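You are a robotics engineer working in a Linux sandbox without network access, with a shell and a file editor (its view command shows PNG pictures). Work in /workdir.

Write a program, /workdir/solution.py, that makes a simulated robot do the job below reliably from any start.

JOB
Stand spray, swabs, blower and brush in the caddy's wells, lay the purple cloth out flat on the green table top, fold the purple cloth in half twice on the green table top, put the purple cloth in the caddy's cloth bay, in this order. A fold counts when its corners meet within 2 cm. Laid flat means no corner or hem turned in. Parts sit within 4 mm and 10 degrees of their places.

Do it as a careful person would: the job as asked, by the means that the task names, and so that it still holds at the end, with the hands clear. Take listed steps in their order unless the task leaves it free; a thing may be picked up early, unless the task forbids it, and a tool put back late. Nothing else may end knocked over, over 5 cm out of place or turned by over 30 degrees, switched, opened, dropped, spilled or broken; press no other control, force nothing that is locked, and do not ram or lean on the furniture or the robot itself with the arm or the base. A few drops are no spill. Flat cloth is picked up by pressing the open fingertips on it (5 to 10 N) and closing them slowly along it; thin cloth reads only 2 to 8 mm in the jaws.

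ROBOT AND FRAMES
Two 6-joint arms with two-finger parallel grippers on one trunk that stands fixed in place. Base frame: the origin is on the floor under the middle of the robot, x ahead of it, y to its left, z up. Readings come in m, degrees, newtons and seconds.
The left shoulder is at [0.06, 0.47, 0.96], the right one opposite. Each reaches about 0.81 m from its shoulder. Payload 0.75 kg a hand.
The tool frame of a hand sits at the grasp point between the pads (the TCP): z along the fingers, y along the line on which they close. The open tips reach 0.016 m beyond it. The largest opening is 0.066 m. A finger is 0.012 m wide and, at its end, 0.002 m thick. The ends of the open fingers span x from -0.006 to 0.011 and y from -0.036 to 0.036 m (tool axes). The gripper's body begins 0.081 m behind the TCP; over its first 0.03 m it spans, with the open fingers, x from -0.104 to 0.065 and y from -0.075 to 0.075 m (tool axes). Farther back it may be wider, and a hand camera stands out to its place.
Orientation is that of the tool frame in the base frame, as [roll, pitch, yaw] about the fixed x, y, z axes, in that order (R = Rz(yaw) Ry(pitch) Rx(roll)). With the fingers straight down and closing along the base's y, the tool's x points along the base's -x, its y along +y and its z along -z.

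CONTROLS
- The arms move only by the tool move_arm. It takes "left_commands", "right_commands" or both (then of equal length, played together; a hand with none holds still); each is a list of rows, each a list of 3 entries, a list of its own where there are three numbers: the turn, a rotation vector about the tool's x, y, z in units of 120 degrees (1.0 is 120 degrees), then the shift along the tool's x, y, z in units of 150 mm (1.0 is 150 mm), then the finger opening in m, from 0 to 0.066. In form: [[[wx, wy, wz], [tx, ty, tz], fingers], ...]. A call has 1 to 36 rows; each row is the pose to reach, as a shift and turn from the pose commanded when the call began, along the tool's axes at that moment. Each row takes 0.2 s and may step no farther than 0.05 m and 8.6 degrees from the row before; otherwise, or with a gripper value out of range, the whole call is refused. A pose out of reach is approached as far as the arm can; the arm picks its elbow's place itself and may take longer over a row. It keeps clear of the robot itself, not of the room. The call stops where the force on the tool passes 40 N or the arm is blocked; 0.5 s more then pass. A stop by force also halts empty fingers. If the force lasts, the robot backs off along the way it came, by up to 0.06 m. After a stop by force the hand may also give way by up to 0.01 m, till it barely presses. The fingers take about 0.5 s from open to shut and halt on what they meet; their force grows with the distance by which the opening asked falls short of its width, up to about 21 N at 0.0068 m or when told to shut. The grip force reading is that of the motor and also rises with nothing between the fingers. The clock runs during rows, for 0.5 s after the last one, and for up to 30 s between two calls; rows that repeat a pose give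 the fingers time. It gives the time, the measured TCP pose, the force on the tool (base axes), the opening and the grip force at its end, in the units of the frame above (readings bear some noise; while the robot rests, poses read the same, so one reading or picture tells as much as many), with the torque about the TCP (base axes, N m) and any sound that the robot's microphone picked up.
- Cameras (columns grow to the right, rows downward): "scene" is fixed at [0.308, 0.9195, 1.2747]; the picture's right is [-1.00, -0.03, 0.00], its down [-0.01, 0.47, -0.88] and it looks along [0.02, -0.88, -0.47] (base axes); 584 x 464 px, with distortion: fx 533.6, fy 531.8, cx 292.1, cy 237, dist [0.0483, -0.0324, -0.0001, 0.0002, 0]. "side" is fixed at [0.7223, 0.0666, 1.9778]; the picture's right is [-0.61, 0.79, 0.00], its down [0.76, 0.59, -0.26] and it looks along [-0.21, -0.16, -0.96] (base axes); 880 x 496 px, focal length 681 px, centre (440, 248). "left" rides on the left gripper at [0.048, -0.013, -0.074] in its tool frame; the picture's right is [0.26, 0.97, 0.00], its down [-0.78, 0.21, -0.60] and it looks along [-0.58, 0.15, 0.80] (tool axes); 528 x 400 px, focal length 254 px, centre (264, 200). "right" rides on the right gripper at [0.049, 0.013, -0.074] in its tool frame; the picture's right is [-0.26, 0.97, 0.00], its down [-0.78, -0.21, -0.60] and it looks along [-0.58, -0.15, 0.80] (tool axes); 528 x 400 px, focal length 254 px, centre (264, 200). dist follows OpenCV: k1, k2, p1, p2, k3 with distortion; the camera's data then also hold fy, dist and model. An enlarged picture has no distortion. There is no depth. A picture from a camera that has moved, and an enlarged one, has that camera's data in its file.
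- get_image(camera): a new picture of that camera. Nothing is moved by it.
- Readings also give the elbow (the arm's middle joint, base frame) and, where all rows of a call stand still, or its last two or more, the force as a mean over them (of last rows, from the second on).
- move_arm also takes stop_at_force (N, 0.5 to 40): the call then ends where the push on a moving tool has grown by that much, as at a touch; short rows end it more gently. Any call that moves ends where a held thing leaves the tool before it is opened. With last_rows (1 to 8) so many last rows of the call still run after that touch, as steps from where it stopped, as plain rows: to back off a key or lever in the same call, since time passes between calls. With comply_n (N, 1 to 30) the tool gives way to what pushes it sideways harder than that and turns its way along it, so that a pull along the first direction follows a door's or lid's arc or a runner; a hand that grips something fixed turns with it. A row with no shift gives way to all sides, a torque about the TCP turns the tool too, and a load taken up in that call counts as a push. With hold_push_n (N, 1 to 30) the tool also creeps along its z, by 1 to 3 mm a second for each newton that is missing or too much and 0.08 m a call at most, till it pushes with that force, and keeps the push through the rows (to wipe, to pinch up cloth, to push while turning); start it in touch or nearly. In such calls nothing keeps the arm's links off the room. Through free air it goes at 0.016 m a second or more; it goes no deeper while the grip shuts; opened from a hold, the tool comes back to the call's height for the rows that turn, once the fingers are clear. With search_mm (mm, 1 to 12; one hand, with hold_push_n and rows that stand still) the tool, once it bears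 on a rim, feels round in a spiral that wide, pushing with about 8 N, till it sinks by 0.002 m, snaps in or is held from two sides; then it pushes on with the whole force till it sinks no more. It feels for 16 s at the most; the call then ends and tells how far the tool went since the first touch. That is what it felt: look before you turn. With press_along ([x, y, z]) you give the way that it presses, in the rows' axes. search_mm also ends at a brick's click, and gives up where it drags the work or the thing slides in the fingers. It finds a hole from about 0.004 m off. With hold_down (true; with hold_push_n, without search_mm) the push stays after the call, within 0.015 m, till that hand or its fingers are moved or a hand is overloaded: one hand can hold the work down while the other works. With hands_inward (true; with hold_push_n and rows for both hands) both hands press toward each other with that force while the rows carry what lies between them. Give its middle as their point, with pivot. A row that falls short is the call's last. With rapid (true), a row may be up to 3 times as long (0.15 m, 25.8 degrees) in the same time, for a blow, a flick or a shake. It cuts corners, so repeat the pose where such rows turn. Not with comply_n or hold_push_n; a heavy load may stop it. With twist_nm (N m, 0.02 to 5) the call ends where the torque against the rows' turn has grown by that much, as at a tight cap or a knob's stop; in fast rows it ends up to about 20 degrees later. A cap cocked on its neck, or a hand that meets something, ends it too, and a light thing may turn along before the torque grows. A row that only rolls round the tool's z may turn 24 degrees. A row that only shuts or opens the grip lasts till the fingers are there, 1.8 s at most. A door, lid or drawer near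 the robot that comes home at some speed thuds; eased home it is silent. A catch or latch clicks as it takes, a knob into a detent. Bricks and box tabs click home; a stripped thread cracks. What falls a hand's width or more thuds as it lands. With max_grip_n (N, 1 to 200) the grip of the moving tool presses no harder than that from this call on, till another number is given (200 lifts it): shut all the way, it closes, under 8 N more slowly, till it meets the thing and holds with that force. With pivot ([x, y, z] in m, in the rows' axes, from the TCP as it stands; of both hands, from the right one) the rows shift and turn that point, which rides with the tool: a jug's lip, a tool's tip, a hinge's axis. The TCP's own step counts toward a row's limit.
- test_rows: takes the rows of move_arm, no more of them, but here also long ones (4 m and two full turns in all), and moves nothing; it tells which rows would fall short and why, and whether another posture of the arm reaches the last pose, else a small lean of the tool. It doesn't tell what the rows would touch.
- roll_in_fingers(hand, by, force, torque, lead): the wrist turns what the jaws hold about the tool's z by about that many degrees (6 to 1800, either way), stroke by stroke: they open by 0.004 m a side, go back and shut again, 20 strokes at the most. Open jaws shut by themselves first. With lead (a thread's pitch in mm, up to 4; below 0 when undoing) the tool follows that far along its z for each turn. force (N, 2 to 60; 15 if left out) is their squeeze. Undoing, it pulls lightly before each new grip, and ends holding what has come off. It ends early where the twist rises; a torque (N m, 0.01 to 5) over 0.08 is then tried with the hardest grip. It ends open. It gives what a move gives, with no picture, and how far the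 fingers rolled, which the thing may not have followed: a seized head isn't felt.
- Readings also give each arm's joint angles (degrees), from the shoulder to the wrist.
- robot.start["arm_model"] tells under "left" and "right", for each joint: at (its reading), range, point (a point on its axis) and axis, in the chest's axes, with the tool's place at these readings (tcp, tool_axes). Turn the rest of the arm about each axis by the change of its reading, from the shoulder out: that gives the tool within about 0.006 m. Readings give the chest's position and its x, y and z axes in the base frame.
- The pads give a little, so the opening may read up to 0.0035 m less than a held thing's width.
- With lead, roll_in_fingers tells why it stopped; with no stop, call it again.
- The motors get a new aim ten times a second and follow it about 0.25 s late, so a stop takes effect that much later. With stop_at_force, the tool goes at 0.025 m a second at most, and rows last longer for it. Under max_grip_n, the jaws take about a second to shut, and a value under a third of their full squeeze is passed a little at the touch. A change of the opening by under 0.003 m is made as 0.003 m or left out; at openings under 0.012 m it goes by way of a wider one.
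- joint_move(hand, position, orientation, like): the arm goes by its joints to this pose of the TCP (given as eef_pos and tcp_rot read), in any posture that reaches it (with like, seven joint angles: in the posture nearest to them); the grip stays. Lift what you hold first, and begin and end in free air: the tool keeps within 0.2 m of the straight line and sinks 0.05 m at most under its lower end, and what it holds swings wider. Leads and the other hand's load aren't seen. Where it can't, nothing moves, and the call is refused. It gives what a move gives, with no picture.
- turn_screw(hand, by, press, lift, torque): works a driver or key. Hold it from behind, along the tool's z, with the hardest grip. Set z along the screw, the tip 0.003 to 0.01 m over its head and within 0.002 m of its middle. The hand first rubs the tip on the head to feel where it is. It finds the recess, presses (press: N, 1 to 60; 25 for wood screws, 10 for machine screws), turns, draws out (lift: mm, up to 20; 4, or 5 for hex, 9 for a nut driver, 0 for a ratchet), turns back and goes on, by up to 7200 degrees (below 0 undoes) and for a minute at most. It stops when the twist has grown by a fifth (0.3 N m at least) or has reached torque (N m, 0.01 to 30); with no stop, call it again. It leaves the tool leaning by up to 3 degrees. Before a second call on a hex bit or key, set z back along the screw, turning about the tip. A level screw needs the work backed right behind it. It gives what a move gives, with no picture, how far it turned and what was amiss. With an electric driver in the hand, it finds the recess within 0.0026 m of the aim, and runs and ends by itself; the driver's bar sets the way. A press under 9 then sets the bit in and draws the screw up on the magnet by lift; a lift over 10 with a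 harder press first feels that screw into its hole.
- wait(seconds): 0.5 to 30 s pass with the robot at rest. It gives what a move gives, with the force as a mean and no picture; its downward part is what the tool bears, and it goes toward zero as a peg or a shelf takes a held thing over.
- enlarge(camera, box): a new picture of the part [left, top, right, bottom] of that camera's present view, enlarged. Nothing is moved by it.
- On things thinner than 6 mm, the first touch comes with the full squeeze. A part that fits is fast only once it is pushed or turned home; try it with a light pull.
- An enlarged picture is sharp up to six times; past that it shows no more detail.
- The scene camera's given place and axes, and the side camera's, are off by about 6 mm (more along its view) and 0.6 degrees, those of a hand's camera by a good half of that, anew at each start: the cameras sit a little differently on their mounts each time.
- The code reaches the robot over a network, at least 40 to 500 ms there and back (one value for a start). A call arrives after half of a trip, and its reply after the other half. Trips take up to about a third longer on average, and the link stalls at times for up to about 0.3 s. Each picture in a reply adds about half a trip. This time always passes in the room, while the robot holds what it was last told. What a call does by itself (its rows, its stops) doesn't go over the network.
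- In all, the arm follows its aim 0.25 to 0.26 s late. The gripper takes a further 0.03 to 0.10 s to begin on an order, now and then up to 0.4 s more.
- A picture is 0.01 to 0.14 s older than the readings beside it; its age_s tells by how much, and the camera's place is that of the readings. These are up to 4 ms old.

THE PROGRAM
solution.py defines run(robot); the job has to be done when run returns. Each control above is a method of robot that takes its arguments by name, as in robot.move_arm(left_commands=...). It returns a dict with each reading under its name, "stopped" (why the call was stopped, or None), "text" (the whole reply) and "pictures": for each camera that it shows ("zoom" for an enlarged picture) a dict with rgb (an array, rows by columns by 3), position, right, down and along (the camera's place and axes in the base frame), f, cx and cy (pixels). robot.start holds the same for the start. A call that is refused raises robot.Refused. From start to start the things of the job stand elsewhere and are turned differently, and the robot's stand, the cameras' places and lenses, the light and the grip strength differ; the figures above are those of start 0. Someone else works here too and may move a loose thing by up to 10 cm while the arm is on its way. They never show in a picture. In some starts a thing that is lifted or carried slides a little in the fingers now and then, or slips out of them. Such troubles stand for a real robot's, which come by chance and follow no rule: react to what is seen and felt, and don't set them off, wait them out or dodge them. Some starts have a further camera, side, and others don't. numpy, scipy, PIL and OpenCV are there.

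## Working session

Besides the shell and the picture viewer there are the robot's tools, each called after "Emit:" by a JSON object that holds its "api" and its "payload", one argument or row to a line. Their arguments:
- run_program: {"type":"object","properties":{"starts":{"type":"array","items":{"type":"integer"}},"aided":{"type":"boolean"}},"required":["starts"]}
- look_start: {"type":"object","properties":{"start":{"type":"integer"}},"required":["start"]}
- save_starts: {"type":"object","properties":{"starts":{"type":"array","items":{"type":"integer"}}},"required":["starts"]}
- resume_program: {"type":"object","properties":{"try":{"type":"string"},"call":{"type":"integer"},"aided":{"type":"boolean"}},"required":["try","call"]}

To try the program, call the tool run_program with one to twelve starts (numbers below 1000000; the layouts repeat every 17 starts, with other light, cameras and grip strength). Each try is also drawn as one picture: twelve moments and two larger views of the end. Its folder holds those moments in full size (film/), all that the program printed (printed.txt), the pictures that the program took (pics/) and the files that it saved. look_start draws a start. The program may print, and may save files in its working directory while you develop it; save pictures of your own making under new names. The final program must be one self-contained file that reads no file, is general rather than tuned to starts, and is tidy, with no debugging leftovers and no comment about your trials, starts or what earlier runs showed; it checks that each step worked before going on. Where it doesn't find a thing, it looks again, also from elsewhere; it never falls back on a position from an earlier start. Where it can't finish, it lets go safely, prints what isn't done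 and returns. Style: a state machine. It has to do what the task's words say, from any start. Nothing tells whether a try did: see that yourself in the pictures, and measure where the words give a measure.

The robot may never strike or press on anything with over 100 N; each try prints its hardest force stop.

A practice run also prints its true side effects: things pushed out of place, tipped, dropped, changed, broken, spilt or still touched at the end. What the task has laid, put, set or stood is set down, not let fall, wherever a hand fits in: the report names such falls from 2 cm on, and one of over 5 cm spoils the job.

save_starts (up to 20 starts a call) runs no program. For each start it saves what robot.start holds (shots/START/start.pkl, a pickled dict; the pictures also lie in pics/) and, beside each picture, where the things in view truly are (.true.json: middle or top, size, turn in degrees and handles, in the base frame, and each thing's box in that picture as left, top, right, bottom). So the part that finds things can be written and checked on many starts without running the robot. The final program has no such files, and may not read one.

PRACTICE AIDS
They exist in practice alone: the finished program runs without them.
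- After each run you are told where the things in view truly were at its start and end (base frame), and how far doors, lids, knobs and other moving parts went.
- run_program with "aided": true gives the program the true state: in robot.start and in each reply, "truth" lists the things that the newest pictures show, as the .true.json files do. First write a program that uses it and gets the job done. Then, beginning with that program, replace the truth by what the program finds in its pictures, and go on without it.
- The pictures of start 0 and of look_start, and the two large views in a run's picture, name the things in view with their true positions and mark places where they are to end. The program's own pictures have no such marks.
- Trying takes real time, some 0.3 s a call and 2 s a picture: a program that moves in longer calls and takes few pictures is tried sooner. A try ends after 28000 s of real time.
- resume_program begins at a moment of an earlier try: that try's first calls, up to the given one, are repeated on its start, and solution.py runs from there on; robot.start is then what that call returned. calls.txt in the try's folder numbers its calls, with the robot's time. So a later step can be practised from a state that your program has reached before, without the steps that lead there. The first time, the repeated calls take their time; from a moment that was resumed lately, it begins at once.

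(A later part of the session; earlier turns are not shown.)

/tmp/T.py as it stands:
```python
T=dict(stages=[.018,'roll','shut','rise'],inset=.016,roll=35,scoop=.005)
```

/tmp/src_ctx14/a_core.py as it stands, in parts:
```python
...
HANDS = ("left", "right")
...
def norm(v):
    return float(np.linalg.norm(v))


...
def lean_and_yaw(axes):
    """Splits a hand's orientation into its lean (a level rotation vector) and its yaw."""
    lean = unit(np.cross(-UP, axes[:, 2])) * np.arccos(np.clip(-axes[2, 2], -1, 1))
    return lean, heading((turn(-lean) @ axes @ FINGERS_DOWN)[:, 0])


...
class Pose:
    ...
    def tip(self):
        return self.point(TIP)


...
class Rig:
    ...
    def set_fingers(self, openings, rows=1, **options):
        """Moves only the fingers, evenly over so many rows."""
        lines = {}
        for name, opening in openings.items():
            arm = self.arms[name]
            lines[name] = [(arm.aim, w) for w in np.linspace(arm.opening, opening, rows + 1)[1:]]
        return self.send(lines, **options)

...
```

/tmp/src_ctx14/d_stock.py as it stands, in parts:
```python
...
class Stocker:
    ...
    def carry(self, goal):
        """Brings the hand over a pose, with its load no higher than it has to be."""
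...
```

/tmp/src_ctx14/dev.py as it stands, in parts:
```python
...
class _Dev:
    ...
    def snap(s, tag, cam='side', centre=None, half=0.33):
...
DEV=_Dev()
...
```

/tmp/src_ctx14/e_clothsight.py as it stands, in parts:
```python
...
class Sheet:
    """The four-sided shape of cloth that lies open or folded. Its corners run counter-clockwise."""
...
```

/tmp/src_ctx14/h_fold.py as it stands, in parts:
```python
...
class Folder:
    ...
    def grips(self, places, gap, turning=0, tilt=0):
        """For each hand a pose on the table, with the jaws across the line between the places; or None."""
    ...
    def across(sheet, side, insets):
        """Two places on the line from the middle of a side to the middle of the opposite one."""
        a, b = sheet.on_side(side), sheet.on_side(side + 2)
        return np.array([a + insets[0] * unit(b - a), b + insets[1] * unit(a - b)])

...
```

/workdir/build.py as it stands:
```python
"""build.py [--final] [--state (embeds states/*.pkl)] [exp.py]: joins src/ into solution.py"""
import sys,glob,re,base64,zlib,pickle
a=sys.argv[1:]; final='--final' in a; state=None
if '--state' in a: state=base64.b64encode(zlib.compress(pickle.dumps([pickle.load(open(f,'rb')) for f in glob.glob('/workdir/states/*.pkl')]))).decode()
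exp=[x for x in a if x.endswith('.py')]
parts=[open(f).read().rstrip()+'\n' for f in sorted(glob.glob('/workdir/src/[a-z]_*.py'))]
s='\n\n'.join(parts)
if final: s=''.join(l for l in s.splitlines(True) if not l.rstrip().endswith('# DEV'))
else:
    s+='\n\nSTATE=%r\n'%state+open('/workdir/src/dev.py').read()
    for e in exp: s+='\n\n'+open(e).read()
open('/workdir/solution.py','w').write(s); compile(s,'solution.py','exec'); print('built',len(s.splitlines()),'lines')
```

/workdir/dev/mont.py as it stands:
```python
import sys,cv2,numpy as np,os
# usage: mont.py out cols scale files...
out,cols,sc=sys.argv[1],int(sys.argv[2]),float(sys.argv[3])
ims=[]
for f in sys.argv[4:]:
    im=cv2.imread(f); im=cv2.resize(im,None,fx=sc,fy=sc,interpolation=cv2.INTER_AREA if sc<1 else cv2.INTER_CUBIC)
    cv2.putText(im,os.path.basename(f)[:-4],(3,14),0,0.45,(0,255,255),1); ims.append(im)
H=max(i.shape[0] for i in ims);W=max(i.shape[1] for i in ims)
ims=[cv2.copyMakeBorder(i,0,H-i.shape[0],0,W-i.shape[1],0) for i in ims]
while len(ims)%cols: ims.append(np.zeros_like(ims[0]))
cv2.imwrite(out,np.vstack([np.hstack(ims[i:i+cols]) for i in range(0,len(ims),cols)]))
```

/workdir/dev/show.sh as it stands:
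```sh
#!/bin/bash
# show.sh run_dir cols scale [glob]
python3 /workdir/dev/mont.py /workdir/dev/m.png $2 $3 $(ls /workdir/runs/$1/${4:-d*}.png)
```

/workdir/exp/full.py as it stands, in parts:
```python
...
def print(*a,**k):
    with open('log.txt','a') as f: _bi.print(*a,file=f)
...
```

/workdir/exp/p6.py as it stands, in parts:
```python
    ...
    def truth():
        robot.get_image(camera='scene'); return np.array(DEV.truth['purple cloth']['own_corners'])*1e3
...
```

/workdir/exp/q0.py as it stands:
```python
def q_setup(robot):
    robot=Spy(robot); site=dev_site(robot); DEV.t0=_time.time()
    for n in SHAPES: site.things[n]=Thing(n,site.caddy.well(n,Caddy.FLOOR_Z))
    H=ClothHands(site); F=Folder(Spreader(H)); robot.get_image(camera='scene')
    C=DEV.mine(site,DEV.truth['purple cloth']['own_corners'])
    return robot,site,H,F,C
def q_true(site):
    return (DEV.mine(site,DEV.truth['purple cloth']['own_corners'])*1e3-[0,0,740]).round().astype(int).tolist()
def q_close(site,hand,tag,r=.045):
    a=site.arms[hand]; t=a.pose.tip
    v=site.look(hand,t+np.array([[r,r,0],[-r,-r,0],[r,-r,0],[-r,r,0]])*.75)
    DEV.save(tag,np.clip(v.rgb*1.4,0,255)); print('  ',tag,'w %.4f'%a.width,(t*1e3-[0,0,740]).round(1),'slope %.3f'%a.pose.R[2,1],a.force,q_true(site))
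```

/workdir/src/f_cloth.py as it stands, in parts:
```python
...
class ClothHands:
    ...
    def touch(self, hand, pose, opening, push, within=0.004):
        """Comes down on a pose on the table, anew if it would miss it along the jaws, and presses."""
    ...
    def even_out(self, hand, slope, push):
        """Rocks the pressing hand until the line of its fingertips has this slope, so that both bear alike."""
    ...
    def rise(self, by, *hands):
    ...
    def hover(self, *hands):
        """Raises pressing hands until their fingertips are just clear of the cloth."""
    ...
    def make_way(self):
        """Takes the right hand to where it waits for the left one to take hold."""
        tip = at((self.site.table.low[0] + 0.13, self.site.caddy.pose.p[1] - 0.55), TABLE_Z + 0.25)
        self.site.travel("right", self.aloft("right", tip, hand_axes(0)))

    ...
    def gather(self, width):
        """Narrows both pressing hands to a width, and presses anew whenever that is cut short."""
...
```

```bash
cd /workdir; for r in 064 065 066 ; do echo "== $r"; grep -v "miss\|hover\|sure" runs/${r}_start11/printed.txt | cut -c1-190 | head -34; done; cat exp/p4.py exp/p5.py | head -60
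```

```text
== 064
inspect call 2 real 0.0
   scan d000 area 0.51  open 0.5 [[304, -166, 2], [611, -150, 2], [624, -147, 1], [306, -163, 1]]
     sheet [151, 317, 156, 317] fill 1.01 lacks [2, -1, 0, 0] raised [1, 2, 2, 1] at [310, -165] pairs [4, 13, 305, 307, 318, 321]
fold call 11 real 0.4
   ridge (array([ 1.7, -2.7,  6.2]), 'yaw -88 lean 30 slope 0.001', array([-4.4,  4.2, 11.1])) (array([3. , 1.6, 6.5]), 'yaw 92 lean 30 slope 0.001', array([-7.9, -4.2, 10.5]))
  snap 1 ridge [[0.335, -0.165, 0.742], [0.593, -0.148, 0.742], [0.607, -0.148, 0.741], [0.337, -0.163, 0.741]] 0.43 0.766 {}
         (array([ 0.2, -1.9, 12.4]), 0.0139, array([-9.3,  8.8,  2.3])) (array([ 4.7,  1.1, 14.1]), 0.0121, array([-0.4, -0.5, -1.8]))
         (array([ 1.4, -2.2, 12.3]), 0.0025, array([ 1.1, -0.5,  1.4])) (array([ 6.2,  2.2, 16.4]), 0.0026, array([ 4.1,  1.7, -1.7]))
  snap 2 ridge [[0.347, -0.175, 0.742], [0.588, -0.151, 0.742], [0.603, -0.15, 0.741], [0.35, -0.173, 0.741]] 0.42 0.775 {}
  snap 3 up [[0.452, -0.16, 0.77], [0.471, -0.142, 0.775], [0.463, -0.134, 0.758], [0.456, -0.157, 0.77]] 0.06 0.927 {}
   widths [0.0025, 0.0026]
  snap 4 down [[0.301, -0.165, 0.742], [0.31, -0.149, 0.741], [0.294, -0.139, 0.741], [0.305, -0.164, 0.741]] 0.23 0.791 {}
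inspect call 38 real 3.8
   scan d005 area 0.27  open 0.27 [[299, -163, 2], [308, -147, 1], [292, -137, 1], [303, -162, 1]]
     sheet [160, 170, 157, 156] fill 1.01 lacks [3, 11, 2, 1] raised [2, 1, 1, 4] at [303, -159] pairs [4, 16, 18, 19, 27, 27]
stow call 46 real 4.1
   ridge (array([ 1.1, -0.7,  5.4]), 'yaw 91 lean 20 slope 0.079', array([-2.4,  3.5, 12. ])) (array([-0.6,  0.2,  4.7]), 'yaw -90 lean 11 slope -0.082', array([-7.7, -5.2, 13.4]))
  snap 6 ridge [[0.32, -0.164, 0.742], [0.325, -0.151, 0.741], [0.31, -0.141, 0.741], [0.322, -0.163, 0.741]] 0.24 0.763 {}
         (array([ 1.2, -0. , 12.5]), 0.0144, array([-10.3,  10.5,   2.1])) (array([-3. , -0.3,  7.9]), 0.0122, array([-2.7, -1.4, -1. ]))
         (array([ 1.4, -0.8, 12.8]), 0.0072, array([-3.2,  3.6,  1.5])) (array([-1.5,  0.4,  9.7]), 0.0039, array([-1.7, -0.4, -0.2]))
  snap 7 ridge [[0.322, -0.165, 0.742], [0.324, -0.152, 0.741], [0.309, -0.144, 0.741], [0.324, -0.165, 0.741]] 0.24 0.773 {}
  snap 8 up [[0.418, -0.172, 0.791], [0.457, -0.153, 0.788], [0.448, -0.156, 0.774], [0.424, -0.167, 0.79]] 0.07 0.932 {}
   widths [0.0069, 0.0039]
  snap 9 down [[0.451, 0.033, 0.747], [0.454, 0.043, 0.745], [0.441, 0.043, 0.745], [0.456, 0.036, 0.746]] 0.2 0.812 {}
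check_bay call 68 real 7.6
   scan d010 area 0.27  open 0.27 [[448, 38, 8], [449, 46, 5], [436, 47, 6], [450, 39, 7]]
     sheet [157, 154, 164, 164] fill 1.01 lacks [3, 2, 2, 9] raised [4, 6, 1, 1] at [438, 37] pairs [2, 7, 9, 13, 15, 16]
   in bay [-0.062  -0.0896] [0.102  0.0733]
== 065
left 49 [ 5.7  1.8 54.3] rot [ 0.5 -1.  -0. ] F [ 0.8 -1.8  2.8] q [ 43.3  52.9  58.3  29.3  49.7 -59.8]
left 20 [ 0.6  1.3 19.7] rot [-0.2  0.2  0.2] F [0.1 0.5 2.4] q [ 43.4  56.   59.7  32.6  46.1 -62.8]
left 12 [-2.3  2.4  7.2] rot [0.6 0.5 0.2] F [-7.6  8.3  2.8] q [ 43.6  57.2  59.5  32.2  45.8 -62.6]
left 8 [-1.  -0.3  7.7] rot [ 0.2  0.  -0.4] F [-8.1  8.6  3.9] q [ 43.6  57.6  58.8  32.6  45.8 -63.4]
left down [-0.4 -0.9  6.5] rot [-0.  -0.1 -0.2] F [-8.1  7.5  5.3] q [ 43.6  57.8  58.7  32.8  45.5 -63.6]
left down [ 0.1 -2.1  6.5] rot [-0.2 -0.1 -0.1] F [-8.8  8.1  7. ] q [ 43.6  57.9  58.6  33.1  45.3 -63.7]
left down [ 1.2 -3.5  6.3] rot [-0.6 -0.1 -0. ] F [-7.4  7.   7.5] q [ 43.6  58.2  58.2  33.3  45.2 -63.7]
left down [ 1.8 -5.   6.4] rot [-0.9 -0.1  0. ] F [-7.7  7.8 10.3] q [ 43.6  58.4  57.9  33.6  45.  -63.8]
left down [ 2.8 -6.4  6. ] rot [-1.2 -0.2  0.3] F [-6.7  6.9 12.6] q [ 43.6  58.6  57.6  33.9  44.9 -63.8]
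left down [ 3.7 -7.4  6.2] rot [-1.5 -0.1  0.3] F [-7.1  8.3 14. ] q [ 43.6  58.7  57.4  34.1  44.8 -63.9]
[[0.0, 0.0, 0.0], [1.0, -3.0, 0.0], [1.0, -4.0, 0.0], [0.0, 0.0, 0.0]]
left push [ 3.7 -7.3  6.3] rot [-1.5 -0.1  0.4] F [-0.9  0.4  8. ] q [ 43.6  58.7  57.4  34.1  44.8 -63.8]
[[0.0, 0.0, 0.0], [1.0, -3.0, 0.0], [1.0, -4.0, 0.0], [0.0, 0.0, 0.0]]
right 49 [ 1.1  5.3 54.9] rot [ 0.7 -0.5 -0.4] F [1.1 1.4 2.2] q [ 37.2  40.3  79.    8.7  54.8 119.2]
right 20 [-1.2  1.6 19.7] rot [ 0.3 -0.   0.3] F [1.7 2.  2.6] q [ 37.   43.6  80.1   9.1  51.1 117.6]
right 12 [-0.8 -0.3 11.1] rot [-0.1  0.   0.3] F [0.6 0.  3.3] q [ 36.9  44.6  80.2   9.   50.3 117.4]
right 8 [-1.9 -2.2  4.8] rot [-0.6  0.4 -0.1] F [-7.1 -6.1  2.4] q [ 36.9  45.3  80.1   8.7  50.3 117.9]
right down [-0.7 -2.   4.7] rot [-0.5  0.2  0. ] F [-6.5 -4.7  6.1] q [ 36.9  45.4  80.    8.7  50.1 117.8]
right down [ 0.2 -1.4  4.2] rot [-0.4  0.1 -0. ] F [-7.5 -5.   9.7] q [ 36.9  45.5  79.9   8.7  49.9 117.8]
right down [ 1.5 -0.1  3.9] rot [-0.2 -0.1 -0. ] F [-7.3 -5.1 11.8] q [ 36.9  45.7  79.6   8.8  49.8 117.8]
right down [2.2 0.8 4.1] rot [ 0.  -0.2 -0.2] F [-5.7 -5.7 15.7] q [ 36.8  45.7  79.6   9.   49.5 117.7]
right down [3.  1.4 4.1] rot [ 0.2 -0.3 -0.3] F [-8.  -5.7 18.7] q [ 36.8  45.7  79.5   9.1  49.3 117.7]
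right down [4.9 2.8 4. ] rot [ 0.7 -0.6 -0.5] F [-5.1 -5.4 22. ] q [ 36.8  45.8  79.4   9.4  48.9 117.7]
[[8.0, -3.0, 0.0], [1.0, -3.0, 0.0], [1.0, -4.0, 0.0], [8.0, -3.0, 0.0]]
right push [3.3 2.1 4.2] rot [ 0.3 -0.2 -0.8] F [2.3 2.6 5. ] q [ 36.8  45.8  79.4   9.3  49.4 118. ]
[[8.0, -3.0, 0.0], [1.0, -3.0, 0.0], [1.0, -4.0, 0.0], [8.0, -3.0, 0.0]]
== 066
inspect call 2 real 0.0
   scan d000 area 0.51  open 0.5 [[304, -166, 2], [611, -150, 2], [624, -147, 1], [306, -163, 1]]
     sheet [152, 316, 155, 317] fill 1.01 lacks [3, -1, 0, 1] raised [1, 2, 2, 2] at [311, -164] pairs [4, 13, 305, 307, 318, 321]
fold call 10 real 0.3
   ridge (array([ 2.6, -1. ,  6. ]), 'yaw -88 lean 30 slope 0.002', array([ 3.1, -1.2,  8.5])) (array([3.3, 1.8, 6.5]), 'yaw 92 lean 30 slope -0.003', array([-5.4, -2.8,  9.2]))
  snap 1 ridge [[0.328, -0.164, 0.742], [0.588, -0.15, 0.742], [0.601, -0.149, 0.741], [0.33, -0.161, 0.741]] 0.42 0.767 {}
         (array([-0.4, -0.8,  9. ]), 0.0124, array([-8.2,  8.7,  2.3])) (array([2.7, 1.4, 9. ]), 0.011, array([-6.7, -3.6,  0.9]))
         (array([-1. , -0.5,  8.8]), 0.0064, array([-0.9,  0.5,  0.2])) (array([3.1, 1.8, 9.5]), 0.0054, array([-1.1, -0.5,  1. ]))
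  snap 2 ridge [[0.324, -0.156, 0.742], [0.583, -0.156, 0.742], [0.601, -0.153, 0.741], [0.326, -0.153, 0.741]] 0.42 0.77 {}
  snap 3 up [[0.445, -0.15, 0.758], [0.47, -0.17, 0.793], [0.465, -0.163, 0.766], [0.45, -0.144, 0.758]] 0.06 0.928 {}
   widths [0.0025, 0.0025]
  snap 4 down [[0.287, -0.15, 0.742], [0.327, -0.169, 0.741], [0.302, -0.162, 0.741], [0.288, -0.146, 0.741]] 0.23 0.79 {}
inspect call 35 real 3.6
   scan d005 area 0.28  open 0.28 [[285, -148, 2], [325, -167, 1], [300, -160, 1], [286, -144, 1]]
     sheet [157, 173, 172, 159] fill 0.99 lacks [4, 2, 14, 2] raised [6, 1, 2, 3] at [291, -164] pairs [4, 19, 21, 26, 44, 45]
# two-hand ridge pinch, true corners at stages
def run(robot):
    robot=Spy(robot); site=dev_site(robot); H=ClothHands(site); S=Spreader(H); F=Folder(S)
    for n in SHAPES: site.things[n]=Thing(n,site.caddy.well(n,Caddy.FLOOR_Z))
    def truth():
        robot.get_image(camera='scene'); return np.array(DEV.truth['purple cloth']['own_corners'])*1e3
    sh=Sheet.__new__(Sheet); sh.corners=DEV.mine(site,np.array([[.622,-.148,0],[.617,.003,0],[.302,-.008,0],[.305,-.165,0]]))[:,:2]
    gap=T.get('gap',.064); push=T.get('push',8)
    poses=F.grips(F.across(sh,1,T.get('insets',(.02,.024))),gap)
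    c0=truth()
    def show(tag):
        c=truth(); d=(c-c0).round().astype(int)
        print(tag,'near top/low',d[0].tolist(),d[3].tolist(),'far',d[1].tolist(),d[2].tolist(),'w',[a.width for a in H.arms.values()],'top',DEV.truth['purple cloth']['top_z'])
    H.make_way()
    for hand,pose in zip(HANDS,poses):
        H.touch(hand,pose,gap,push); H.even_out(hand,0.,push)
    print([((a.pose.tip-p.tip)*1e3).round(1) for a,p in zip(H.arms.values(),poses)]); show('down')
    for stage in T['stages']:
        w,rows=stage[:2]; hands=stage[2] if len(stage)>2 else HANDS
        site.rig.set_fingers(dict.fromkeys(hands,w),rows=rows); show('w %.3f'%w)
    H.rise(.04,*HANDS); show('up4')
    if T.get('lift',1):
        a,b=(H.arms[h].pose.tip[:2] for h in HANDS); axes=[H.arms[h].pose.R for h in HANDS]; b=b+.004*unit(b-a)
        H.together([H.both_aloft([at(p,TABLE_Z+z) for p in (a,b)],axes) for z in (.08,.17)],rest=4); c=truth()
        print('hang',c.round().astype(int).tolist(),'lag',c[0,2]-c[3,2],c[1,2]-c[2,2],[a.width for a in H.arms.values()])
# landing accuracy
def run(robot):
    robot=Spy(robot); site=dev_site(robot); H=ClothHands(site); S=Spreader(H); F=Folder(S); rig=site.rig
    for n in SHAPES: site.things[n]=Thing(n,site.caddy.well(n,Caddy.FLOOR_Z))
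    def truth():
        robot.get_image(camera='scene'); return np.array(DEV.truth['purple cloth']['own_corners'])*1e3
    sh=Sheet.__new__(Sheet); sh.corners=DEV.mine(site,np.array([[.622,-.148,0],[.617,.003,0],[.302,-.008,0],[.305,-.165,0]]))[:,:2]
    gap=.064; poses=F.grips(F.across(sh,1,(.02,.024)),gap); c0=truth()
    H.make_way()
    for hand,pose in zip(HANDS,poses):
        arm=site.arms[hand]
        def show(tag): print(hand,tag,((arm.pose.tip-pose.tip)*1e3).round(1),'rot',np.degrees(rotvec_of(arm.pose.R@pose.R.T)).round(1),'F',arm.force,'q',np.degrees(arm.q).round(1))
        site.travel(hand,pose.shifted(.049*UP),opening=gap,height=TABLE_Z+.1); show('49'); arm.aim=arm.read
        site.move(hand,pose.shifted(.02*UP),step=.02); show('20'); arm.aim=arm.read
        site.move(hand,pose.shifted(.012*UP),step=.02); show('12'); arm.aim=arm.read
        site.move(hand,pose.shifted(.008*UP),step=.02); show('8'); arm.aim=arm.read
        for i in range(6):
            site.move(hand,rig.aimed(hand).shifted(-.003*UP)); show('down')
        print((truth()-c0).round().tolist())
        H.pressing(hand,[((0,0),gap)]*4,5); show('push')
        print((truth()-c0).round().tolist())
```

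```bash
cd /workdir; for r in 057 058 059 060 062 ; do echo "== $r"; cat runs/${r}_start11/printed.txt | cut -c1-260 | head -12; grep -h "^T=\|^T =\|^TESTS" runs/${r}_start11/solution.py | cut -c1-200; done; grep -h "^T=\|^T =\|^TESTS" runs/053_start11/solution.py runs/055_start11/solution.py | cut -c1-300; tail -32 runs/055_start11/solution.py | cut -c1-220
```

```text
== 057
{'push': 4} tilt 0.45 -> -0.14 shift [ 1.4  1.  -0.2] width 0.0031 dx top/low near [46. 28.] far [-37. -35.] real 44 t 456.6
T=dict(push=4)
== 058
{'push': 14} tilt 0.85 -> -0.06 shift [3.3 1.7 0.2] width 0.0045 dx top/low near [55. 41.] far [-29. -24.] real 64 t 455.9
T=dict(push=14)
== 059
{'rows': 1} tilt 0.45 -> -0.05 shift [2.7 0.9 0. ] width 0.0027 dx top/low near [52. 24.] far [-41. -36.] real 36 t 450.1
T=dict(rows=1)
== 060
{'lean': 20} tilt 0.60 -> 0.14 shift [1.5 1.1 0.3] width 0.0027 dx top/low near [57. 39.] far [-28. -24.] real 38 t 450.1
T=dict(lean=20)
== 062
[array([ 2.8, -2.2,  5.9]), array([-0.5,  1.9,  4.2])]
down near top/low [4, -1, 0] [3, -2, 0] far [-1, 0, 0] [0, -1, 0] w [0.0629, 0.063] top 0.753
w 0.060 near top/low [6, -2, 0] [6, -2, 0] far [-2, 0, 0] [-2, -1, 0] w [0.0582, 0.0582] top 0.753
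w 0.056 near top/low [9, -2, 0] [9, -3, 0] far [-5, -1, 0] [-5, -3, 0] w [0.0546, 0.0559] top 0.755
w 0.048 near top/low [12, -2, 0] [13, -3, 0] far [-7, 0, 0] [-8, -2, 0] w [0.0467, 0.0465] top 0.761
w 0.036 near top/low [19, -3, 0] [19, -4, 0] far [-13, 0, 0] [-14, -2, 0] w [0.0345, 0.0343] top 0.766
w 0.024 near top/low [25, -4, 0] [25, -4, 0] far [-19, 0, 0] [-19, -3, 0] w [0.0223, 0.0224] top 0.768
w 0.012 near top/low [30, -4, 0] [30, -4, 0] far [-23, 2, 0] [-22, -1, 0] w [0.0113, 0.0111] top 0.769
w 0.000 near top/low [37, -6, 0] [37, -7, 0] far [-30, 1, 0] [-23, 1, 0] w [0.0029, 0.0032] top 0.769
up4 near top/low [31, -8, 0] [30, -8, 0] far [-42, 3, 0] [-36, 3, 0] w [0.0027, 0.0027] top 0.789
hang [[419, -171, 788], [458, -153, 781], [451, -140, 761], [432, -163, 774]] lag 14.0 20.0 [0.0027, 0.0027]
T=dict(stages=[(.060,1),(.056,1),(.048,2),(.036,3),(.024,3),(.012,3),(0,1)])
DEV.scanned=_scanned; DEV.which=_which

def _sheet(site,s):
    t=DEV.truth.get('purple cloth'); r=lambda a:(np.array(a)*1e3).round().astype(int).tolist()
    if s.fill>.85 and s.sides.min()>.12: print('     sheet',r(s.sides),'fill %.2f'%s.fill,'lacks',r(s.lacks),'raised',r(s.raised),'at',r(s.corners[s.corners.sum(1).argmin()]),*([] if not t else ['pairs',sorted(r([norm(np
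def _way(F,way):
    if not getattr(DEV,'ways',0): return
    for pair in way: print('     ',*['%s y%4.0f l%3.0f %s%s'%((p.tip*1e3-[0,0,740]).round().astype(int),lean_and_yaw(p.R)[1],np.degrees(norm(lean_and_yaw(p.R)[0])),'' if F.hands.clear(p,0.) else 'HIT',''if F.site.allows(
DEV.sheet=_sheet; DEV.way=_way


TRIALS=[dict(dx=-.09,tilt=2.5,push=5),dict(dx=.09,tilt=1,push=8),dict(dx=0,tilt=2,push=8,gap=.05)]
def corners(robot,site):
    robot.get_image(camera='scene'); return DEV.mine(site,DEV.truth['purple cloth']['own_corners'])
def run(robot):
    robot=Spy(robot); site=dev_site(robot); H=ClothHands(site); site.use('right'); arm=site.arms['right']
    for T in TRIALS:
        t0=_time.time(); gap,push=T.get('gap',.04),T.get('push',8)
        c=corners(robot,site); o=np.argsort(c[:,0]); near,far=c[o[:2]],c[o[2:]]
        a,b=near.mean(0)[:2],far.mean(0)[:2]; way=heading(b-a)
        p=(a+b)/2+(gap/2-T.get('out',.008))*direction(way+90)+T.get('dx',0)*direction(way)
        R=turn(np.radians(T['tilt'])*at(direction(way),0))@hand_axes(way); pose=tip_pose(at(p,TABLE_Z),R)
        H.touch('right',pose,gap,push); before=np.degrees(arm.pose.R[2,1])
        H.even_out('right',R[2,1],push); after=np.degrees(arm.pose.R[2,1])
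        tip=arm.pose.tip; DEV.save('a',site.look('right',np.array([tip+(u,v,0) for u in(-.05,.05) for v in(-.05,.05)])).rgb)
        H.pressing('right',[((0,0),w) for w in np.linspace(gap,0,T.get('rows',4)+1)[1:]],push)
        c2=corners(robot,site); shift=arm.pose.tip-tip; w0=arm.width
        H.rise('right',.05); tip2=arm.pose.tip; DEV.save('b',site.look('right',np.array([tip2+(u,v,-.02) for u in(-.06,.06) for v in(-.06,.06)])).rgb)
        print(T,'tilt %.2f -> %.2f'%(before,after),'tip',((tip-pose.tip)*1e3).round(1),'shift',(shift*1e3).round(1),'width',w0,arm.width,'real %.0f'%(_time.time()-t0))
        for k in o: print('    #%d'%k,(c[k]*1e3-[0,0,740]).round(),'moved',((c2-c)[k]*1e3).round())
        site.rig.go('right',site.rig.aimed('right').shifted([0,-.012,-.04])); H.release('right')
    DEV.snap('end')
```

```bash
cd /workdir; awk '/^class Folder/,/^class Job/' runs/066_start11/solution.py | sed -n '30,150p' | cut -c1-170
```

```text
    @staticmethod
    def across(sheet, side, insets):
        """Two places on the line from the middle of a side to the middle of the opposite one."""
        a, b = sheet.on_side(side), sheet.on_side(side + 2)
        return np.array([a + insets[0] * unit(b - a), b + insets[1] * unit(a - b)])

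    def first_grips(self, sheet, shift=0):
        for side in sheet.side_facing(direction(100)), sheet.side_facing(direction(190)):
            places = self.across(sheet, side, (0.016, 0.016)) + shift
            poses = self.grips(places, self.hands.GAP, wrap(-heading(places[1] - places[0])))
            if poses:
                return poses
        return None

    def around(self, hand, point, inward, layers):
        """Poses with one fingertip on the table beyond a point of an edge, and the other on the layers."""
        place = point + (self.AROUND / 2 - self.OUTSIDE) * inward
        tilt = turn(0.001 * layers / self.AROUND * np.cross(at(inward, 0), UP))
        yaws = sorted((abs(wrap(yaw - self.arms[hand].bearing(place))), yaw) for yaw in heading(inward) + np.array([90, -90]))
        for (wrist, yaw), lean in itertools.product(yaws, self.hands.LEANS):
            R = tilt @ hand_axes(yaw, lean)
            if wrist < 145 and self.hands.can_press(hand, [place], R, self.AROUND):
                yield tip_pose(at(place, TABLE_Z), R)

    def second_grips(self, sheet, shift=0):
        return self.grips(self.across(sheet, sheet.side_facing(direction(90)), (0.02, 0.024)) + shift, self.WIDE)

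    def last_grips(self, sheet, shift=0):
        """Around the far edge, the closed one."""
        side = sheet.side_facing(direction(0))
        a, b = sheet.on_side(side, 0.85) + shift, sheet.on_side(side, 0.15) + shift
        choices = [list(self.around(hand, point, direction(heading(b - a) - 90), 4)) for hand, point in zip(HANDS, (a, b))]
        pairs = sorted(itertools.product(*choices), key=lambda pair: max(pose.R[2, 2] for pose in pair))
        return next(((a, b) for a, b in pairs if self.hands.apart(a, b) and self.hands.apart(a, b.shifted(0.04 * UP))), None)

    def slide_for(self, sheet, grips):
        """The slide that brings the grips within reach; it takes the cloth over the table's edge only if it must."""
        spreader = self.spreader
        for overhang, gap in itertools.product((-0.01, 0.01, 0.025, 0.045), (0.026, 0.016, 0.04)):
            x = max(spreader.edge - overhang, Site.STAND_X + 0.03) - sheet.outline[:, 0].min()
            beside = sheet.outline[:, 0] + x > self.site.caddy.pose.p[0] - Caddy.HALF[0] - 0.015
            by = np.array([x, spreader.wall - gap - sheet.outline[beside, 1].max()])
            if all(grips(sheet, by + slack) for slack in ((0, 0), (0.004, -0.004), (0, 0.003))):
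                return by
        raise Trouble("the hands cannot both get to the cloth")

    def within_reach(self, sheet, grips):
        """The poses in which to take hold, after sliding the cloth nearer if need be."""
        for _ in range(3):
            poses = grips(sheet)
            if poses:
                return poses
            by = self.slide_for(sheet, grips)
            ahead = min(0.4 * ((sheet.outline - sheet.middle) @ unit(by)).max(), 0.06)
            self.hands.drag(sheet.middle + ahead * unit(by), by)
            sheet = sheet.moved_onto(self.hands.scan(flat=True), by, self.spreader.edge)
            DEV.show("   nearer", by, "misfit %.4f" % sheet.misfit)  # DEV
            if sheet.misfit > 0.008:
                break
        raise Trouble("the cloth could not be slid within reach")

    # ---- drawing it down

    def carry(self, marks, most=45):
        """Takes what both hands hold through marks of (the left hand's place, the heading of their line, height)."""
        a, b = (self.arms[hand].pose.tip[:2] for hand in HANDS)
        axes, span = [steeper(self.arms[hand].pose.R, most) for hand in HANDS], norm(b - a) + 0.004
        marks = [(a, heading(b - a), 0.08), (a, heading(b - a), self.HIGH)] + marks
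        way = [self.hands.both_aloft([at(place + aside * direction(line), TABLE_Z + height) for aside in (0, span)],
                                     [spin(line - heading(b - a)) @ R for R in axes]) for place, line, height in marks]
        DEV.way(self, way)  # DEV
        self.hands.together(way[:2])
        DEV.snap("up", "scene"); DEV.show("   widths", [a.width for a in self.arms.values()])  # DEV
        self.hands.together(way[2:3], rest=8)
        self.hands.together(way[3:])
        DEV.snap("down")  # DEV
        self.hands.release(*HANDS)

    def over_edge(self, y):
        """Marks that let the folded cloth hang before the table and start to draw it over the near edge."""
        edge, brink = self.spreader.edge, self.spreader.brink
        if brink < edge:
            way = ((brink, self.HIGH), (brink, 0.07), (edge + 0.02, 0.05), (edge + 0.07, 0.045))
        else:
            way = ((brink, self.HIGH), (brink, 0.15), (brink + 0.03, 0.11), (brink + 0.075, 0.07))
        return [(np.array([x, y]), -90, height) for x, height in way]

    # ---- the steps

    def fold_once(self, sheet):
        """Leaves a strip that runs away from the robot, its closed edge toward the caddy."""
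        hands = self.hands
        hands.pinch_ridge(self.within_reach(sheet, self.first_grips), hands.GAP)
        a, b = (self.arms[hand].pose.tip[:2] for hand in HANDS)
        goal = np.array([max(self.spreader.edge, Site.STAND_X + 0.07) + 0.03, self.spreader.lane])
        start, line = goal - (0, self.DESCENT[0][0]), heading(b - a)
        self.carry([(a + share * (start - a), line * (1 - share), self.HIGH) for share in (0.25, 0.5, 0.75, 1)]
                   + [(goal - (0, left), 0, height) for left, height in self.DESCENT], most=10)
        hands.middle = goal + (0.14, -0.06)

    def fold_again(self, sheet):
        """Leaves a square by the near edge, its newly closed edge on the far side."""
        hands = self.hands
        hands.pinch_ridge(self.within_reach(sheet, self.second_grips), self.WIDE)
        lane = self.spreader.lane
        marks = self.over_edge(lane)
        end = marks[-1][0] + (0.07 if self.spreader.brink < self.spreader.edge else 0.11, 0)
        self.carry(marks + [(end - (0.03, 0), -90, 0.03), (end, -90, 0.014)])
        hands.middle = end - (0.05, 0.055)

    def stow(self, sheet):
        """Takes the folded cloth by its closed edge and draws it over the caddy's rim into the bay."""
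        hands = self.hands
        hands.pinch_ridge(self.within_reach(sheet, self.last_grips), self.AROUND)
        caddy, aside = self.site.caddy, Caddy.BAY[1] + hands.span() / 2
        way = [(caddy.pose.point([x, aside, 0])[:2], np.degrees(caddy.place[2]) - 90, height)
               for x, height in ((-0.095, 0.06), (-0.02, 0.05), (0.03, 0.035), (0.052, 0.024))]
        self.carry(self.over_edge(way[0][0][1])[:-1] + way, most=10)
        hands.middle = caddy.pose.point([*Caddy.BAY, 0])[:2]
```

```bash
cd /workdir; cat > exp/q2.py <<'E'
def pairs(site):
    C=np.array(q_true(site)); return sorted(int(round(norm(a-b))) for a,b in itertools.combinations(C,2))
def run(robot):
    robot,site,H,F,C=q_setup(robot); print(T,q_true(site)); S=F.spreader
    sh=Sheet.__new__(Sheet); sh.corners=DEV.mine(site,np.array([[.623,-.148,0],[.617,.003,0],[.302,-.008,0],[.305,-.165,0]]))[:,:2]+(T.get('dx',0),0)
    gap=T['gap']; poses=F.grips(F.across(sh,1,T.get('insets',(.018,.018))),gap)
    H.make_way()
    for hand,pose in zip(HANDS,poses):
        H.touch(hand,pose,gap,H.PUSH,.001); H.even_out(hand,pose.R[2,1],H.PUSH)
    print([(((a.pose.tip-p.tip)*1e3).round(1),lean_and_yaw(p.R)[1]) for a,p in zip(H.arms.values(),poses)])
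    H.gather(T.get('to',.015)); q_close(site,'right','w15')
    if T.get('hover',1): H.hover(*HANDS)
    site.rig.set_fingers(dict.fromkeys(HANDS,0.),rows=2); q_close(site,'right','shut'); print([a.width for a in H.arms.values()])
    H.rise(.02,*HANDS); q_close(site,'right','up')
    edge,brink,y=S.edge,S.brink,S.lane
    way=[(brink,.17),(brink,.07),(edge+.02,.05),(edge+.07,.045),(edge+.13,.03),(edge+.16,.014)]
    F.carry([(np.array([x,y]),-90,h) for x,h in way])
    DEV.snap('end'); print(q_true(site),pairs(site))
    print('real %.1f'%((_time.time()-DEV.t0)/60))
E
echo "T=dict(gap=.044)" > exp/T.py; python3 build.py --state exp/q0.py exp/T.py exp/q2.py
```

```text
built 2962 lines
```

Emit:
{"api": "resume_program", "payload": {
  "try": "051_start11",
  "call": 246,
  "aided": true
}}

```text
start 11: the program ran to its end; ended at 486 s after 34 calls; force stops 0; side effects: none; picture: runs/080_start11/film.png
truly, at the start (base frame, m): blue spray bottle middle [0.338, 0.325, 0.79], turned -48.0 degrees; white swab pot middle [0.332, 0.181, 0.777], turned 66.0 degrees; red dust blower middle [0.379, -0.07, 0.794], turned -85.0 degrees; dusting brush middle [0.318, 0.401, 0.793], turned 159.0 degrees; purple cloth middle [0.555, -0.207, 0.755], its own corners [[0.555, -0.087, 0.741], [0.498, -0.162, 0.741], [0.531, -0.348, 0.745], [0.63, -0.185, 0.741]], 26% lying open; green table top top [0.536, -0.108, 0.74], turned 90.0 degrees; caddy's cloth bay top [0.5, 0.126, 0.744], turned -90.0 degrees; yellow cleaning caddy middle [0.5, 0.19, 0.753], turned -90.0 degrees
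truly, at the end (base frame, m): blue spray bottle middle [0.578, 0.324, 0.794], turned -112.0 degrees; white swab pot middle [0.528, 0.324, 0.781], turned 91.0 degrees; red dust blower middle [0.471, 0.324, 0.798], turned -46.0 degrees; dusting brush middle [0.422, 0.324, 0.797], turned 151.0 degrees; purple cloth middle [0.394, -0.097, 0.743], its own corners [[0.33, -0.185, 0.741], [0.332, -0.172, 0.741], [0.315, -0.171, 0.741], [0.312, -0.165, 0.743]], 27% lying open; green table top top [0.536, -0.108, 0.74], turned 90.0 degrees; caddy's cloth bay top [0.501, 0.125, 0.744], turned -90.0 degrees; yellow cleaning caddy middle [0.501, 0.19, 0.753], turned -90.0 degrees
{'gap': 0.044} [[304, -166, 2], [611, -150, 2], [624, -147, 1], [306, -163, 1]]
      miss left [-1.  -0.4  0.1] 0.004
      miss right [ 1.7 -1.8  1. ] 0.001
      miss right [2.3 2.5 2. ] -0.005
      miss right [ 0.   1.3 -0.6] 0.001
[(array([ 1.4, -1.6,  6.1]), -88.2820691064658), (array([2.7, 0.6, 4.4]), -88.2820691064658)]
   w15 w 0.0146 [ 465.3 -135.     4.2] slope 0.003 [-1.8 -0.7 11.3] [[324, -170, 2], [595, -150, 2], [607, -150, 1], [322, -165, 1]]
      hover [-1.8  2.1  0.1] [-2.7 -1.9  0.9]
      hover [-1.8  2.4  0.5] [-2.5 -1.5  2.2]
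      hover [-0.4  1.5  3.2] [-2.3 -1.4  2.3]
   shut w 0.0024 [ 463.7 -136.2    7.1] slope -0.020 [-5.3 -3.1  2.1] [[332, -174, 1], [577, -161, 1], [605, -152, 1], [318, -159, 1]]
[0.0023, 0.0024]
   up w 0.0024 [ 458.9 -136.9   13.4] slope -0.039 [ 2.4  3.5 -6.1] [[329, -174, 1], [573, -161, 1], [601, -152, 1], [316, -159, 1]]
  snap 3 up [[0.44, -0.186, 0.785], [0.468, -0.168, 0.78], [0.467, -0.165, 0.759], [0.444, -0.161, 0.76]] 0.07 0.922 {}
   widths [0.0023, 0.0024]
  snap 4 down [[0.329, -0.185, 0.741], [0.332, -0.172, 0.741], [0.315, -0.171, 0.741], [0.311, -0.165, 0.743]] 0.23 0.783 {}
  snap 5 end [[0.33, -0.185, 0.741], [0.332, -0.172, 0.741], [0.315, -0.171, 0.741], [0.312, -0.165, 0.743]] 0.27 0.765 {}
[[328, -183, 1], [330, -170, 1], [313, -169, 1], [310, -163, 3]] [7, 13, 17, 21, 21, 27]
real 3.8
```

```bash
cd /workdir; dev/show.sh 080_start11 3 0.9
```

```text
(no output)
```

View /workdir/dev/m.png

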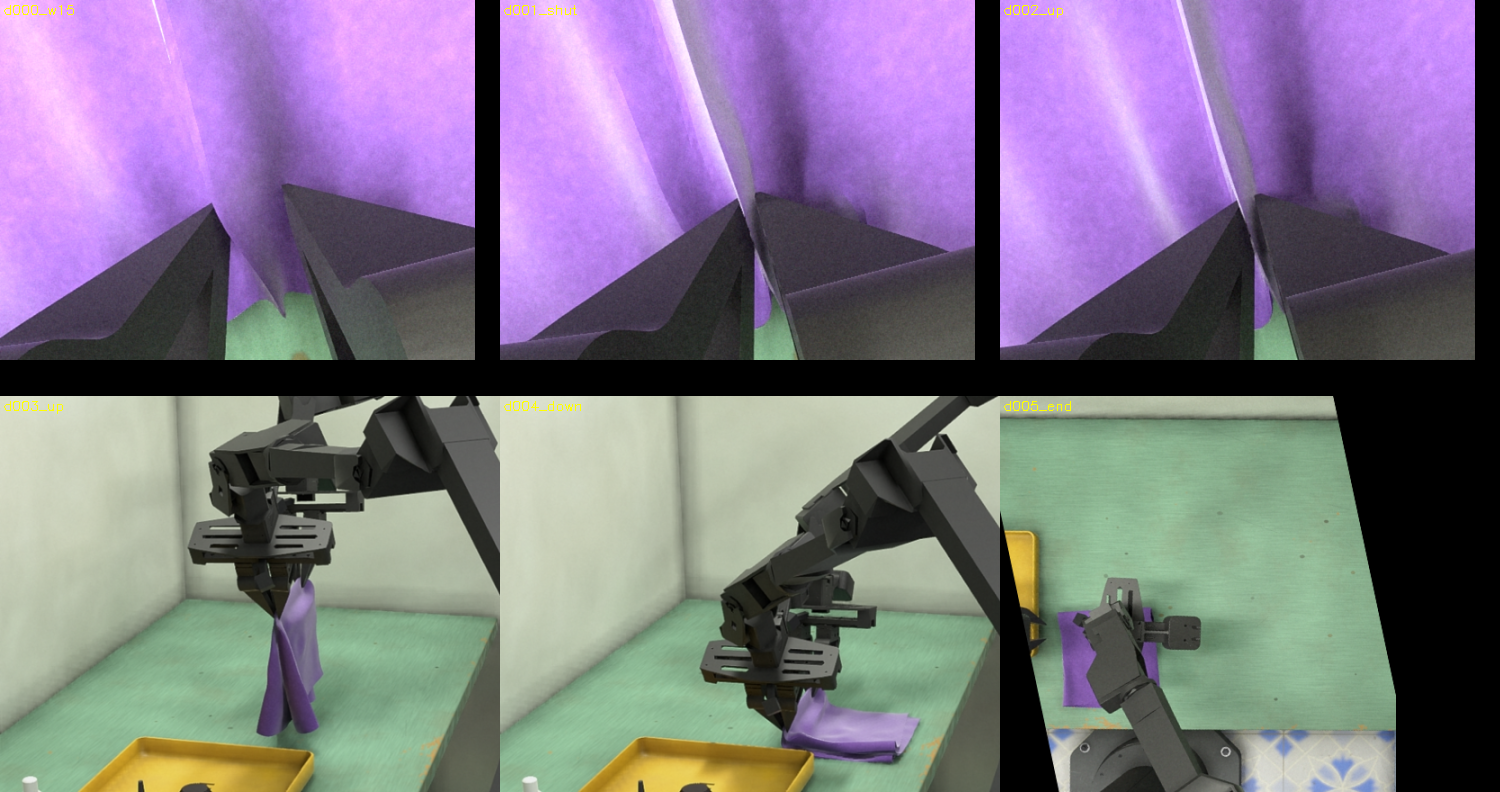

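```bash
cd /workdir; cat > exp/q3.py <<'E'
def run(robot):
    robot,site,H,F,C=q_setup(robot); print(T,q_true(site)); S=F.spreader
    sh=Sheet.__new__(Sheet); sh.corners=DEV.mine(site,np.array([[.623,-.148,0],[.617,.003,0],[.302,-.008,0],[.305,-.165,0]]))[:,:2]+(T.get('dx',0),0)
    gap=T['gap']; poses=F.grips(F.across(sh,1,T.get('insets',(.018,.018))),gap)
    def tell(tag):
        robot.get_image(camera='scene'); D=np.array(q_true(site))-(C*1e3-[0,0,740]).round().astype(int)
        print(tag,'w',[a.width for a in H.arms.values()],'F',[a.squeeze for a in H.arms.values()],'z',[round(a.pose.tip[2]*1e3-740,1) for a in H.arms.values()],'near T/B',D[0],D[3],'far',D[1],D[2],'top',DEV.truth['purple cloth']['top_z'])
    H.make_way()
    for hand,pose in zip(HANDS,poses):
        H.touch(hand,pose,gap,H.PUSH,.002); H.even_out(hand,pose.R[2,1],H.PUSH)
    tell('down')
    for w in T['steps']:
        if w=='h': H.hover(*HANDS)
        elif w>.014: H.gather(w)
        else: site.rig.set_fingers(dict.fromkeys(HANDS,w),rows=1)
        tell(w)
    H.rise(.02,*HANDS); tell('up2'); H.rise(.06,*HANDS); tell('up8'); H.rise(.08,*HANDS); tell('up16')
    print('real %.1f'%((_time.time()-DEV.t0)/60))
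E
echo "T=dict(gap=.044,steps=[.029,.015,'h',.0115,.008,.005,.0018])" > exp/T.py; python3 build.py --state exp/q0.py exp/T.py exp/q3.py
```

```text
built 2961 lines
```

Emit:
{"api": "resume_program", "payload": {
  "try": "051_start11",
  "call": 246,
  "aided": true
}}

```text
start 11: the program ran to its end; ended at 480 s after 36 calls; force stops 0; side effects: cc cloth is still touched; picture: runs/081_start11/film.png
truly, at the start (base frame, m): blue spray bottle middle [0.338, 0.325, 0.79], turned -48.0 degrees; white swab pot middle [0.332, 0.181, 0.777], turned 66.0 degrees; red dust blower middle [0.379, -0.07, 0.794], turned -85.0 degrees; dusting brush middle [0.318, 0.401, 0.793], turned 159.0 degrees; purple cloth middle [0.555, -0.207, 0.755], its own corners [[0.555, -0.087, 0.741], [0.498, -0.162, 0.741], [0.531, -0.348, 0.745], [0.63, -0.185, 0.741]], 26% lying open; green table top top [0.536, -0.108, 0.74], turned 90.0 degrees; caddy's cloth bay top [0.5, 0.126, 0.744], turned -90.0 degrees; yellow cleaning caddy middle [0.5, 0.19, 0.753], turned -90.0 degrees
truly, at the end (base frame, m): blue spray bottle middle [0.578, 0.324, 0.794], turned -112.0 degrees; white swab pot middle [0.528, 0.324, 0.781], turned 91.0 degrees; red dust blower middle [0.471, 0.324, 0.798], turned -46.0 degrees; dusting brush middle [0.422, 0.324, 0.797], turned 151.0 degrees; purple cloth middle [0.453, -0.081, 0.815], its own corners [[0.434, -0.168, 0.75], [0.474, -0.158, 0.757], [0.491, -0.134, 0.741], [0.43, -0.14, 0.741]], 9% lying open; green table top top [0.536, -0.108, 0.74], turned 90.0 degrees; caddy's cloth bay top [0.501, 0.125, 0.744], turned -90.0 degrees; yellow cleaning caddy middle [0.501, 0.19, 0.753], turned -90.0 degrees
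{'gap': 0.044, 'steps': [0.029, 0.015, 'h', 0.0115, 0.008, 0.005, 0.0018]} [[304, -166, 2], [611, -150, 2], [624, -147, 1], [306, -163, 1]]
      miss left [-0.4 -0.7  1. ] 0.001
      miss right [ 3.2 -0.9  1.5] -0.004
      miss right [0.9 2.2 1.2] -0.004
down w [0.0438, 0.044] F [0.1, 0.5] z [np.float64(6.0), np.float64(4.2)] near T/B [0 0 0] [0 0 0] far [-1  1  0] [0 0 0] top 0.754
0.029 w [0.0291, 0.0273] F [1.0, 2.1] z [np.float64(6.0), np.float64(4.4)] near T/B [ 8 -2  0] [ 7 -1  0] far [-10  -1   0] [-10  -4   0] top 0.756
0.015 w [0.0143, 0.015] F [0.1, 0.0] z [np.float64(6.1), np.float64(4.6)] near T/B [18 -2 -1] [9 2 0] far [-16   0   0] [-18  -5   0] top 0.759
      hover [-1.5  3.2  0.3] [-1.2 -0.6  0.3]
      hover [-1.7  3.7  0.9] [-2.1 -1.   1.3]
      hover [0.1 2.3 4.5] [0.7 1.1 5.4]
h w [0.0146, 0.0152] F [0.1, 0.0] z [np.float64(10.6), np.float64(10.0)] near T/B [16 -2 -1] [7 3 0] far [-16   1   0] [-18  -4   0] top 0.762
0.0115 w [0.0116, 0.0112] F [0.0, 0.0] z [np.float64(10.5), np.float64(10.4)] near T/B [16 -2 -1] [7 3 0] far [-16   1   0] [-18  -4   0] top 0.762
0.008 w [0.0083, 0.0084] F [0.1, 0.0] z [np.float64(10.4), np.float64(10.3)] near T/B [15 -1 -1] [7 3 0] far [-16   1   0] [-18  -4   0] top 0.762
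0.005 w [0.0042, 0.0042] F [0.6, 0.0] z [np.float64(10.0), np.float64(10.3)] near T/B [15 -1 -1] [7 3 0] far [-16   1   0] [-18  -4   0] top 0.761
0.0018 w [0.0022, 0.0022] F [32.1, 2.7] z [np.float64(9.8), np.float64(10.2)] near T/B [15 -1 -1] [7 3 0] far [-16   1   0] [-18  -4   0] top 0.761
up2 w [0.0022, 0.0022] F [31.8, 2.5] z [np.float64(13.3), np.float64(17.0)] near T/B [14 -1 -1] [5 3 0] far [-18   5   0] [-19   1   0] top 0.769
up8 w [0.0022, 0.0022] F [32.3, 2.7] z [np.float64(71.2), np.float64(77.4)] near T/B [40  1 -1] [32  5  0] far [-53   1   0] [-54  -4   0] top 0.828
up16 w [0.0022, 0.0022] F [31.6, 2.4] z [np.float64(150.6), np.float64(156.6)] near T/B [131   0   8] [123  24   0] far [-140   -5   15] [-136   14    0] top 0.906
real 3.3
```

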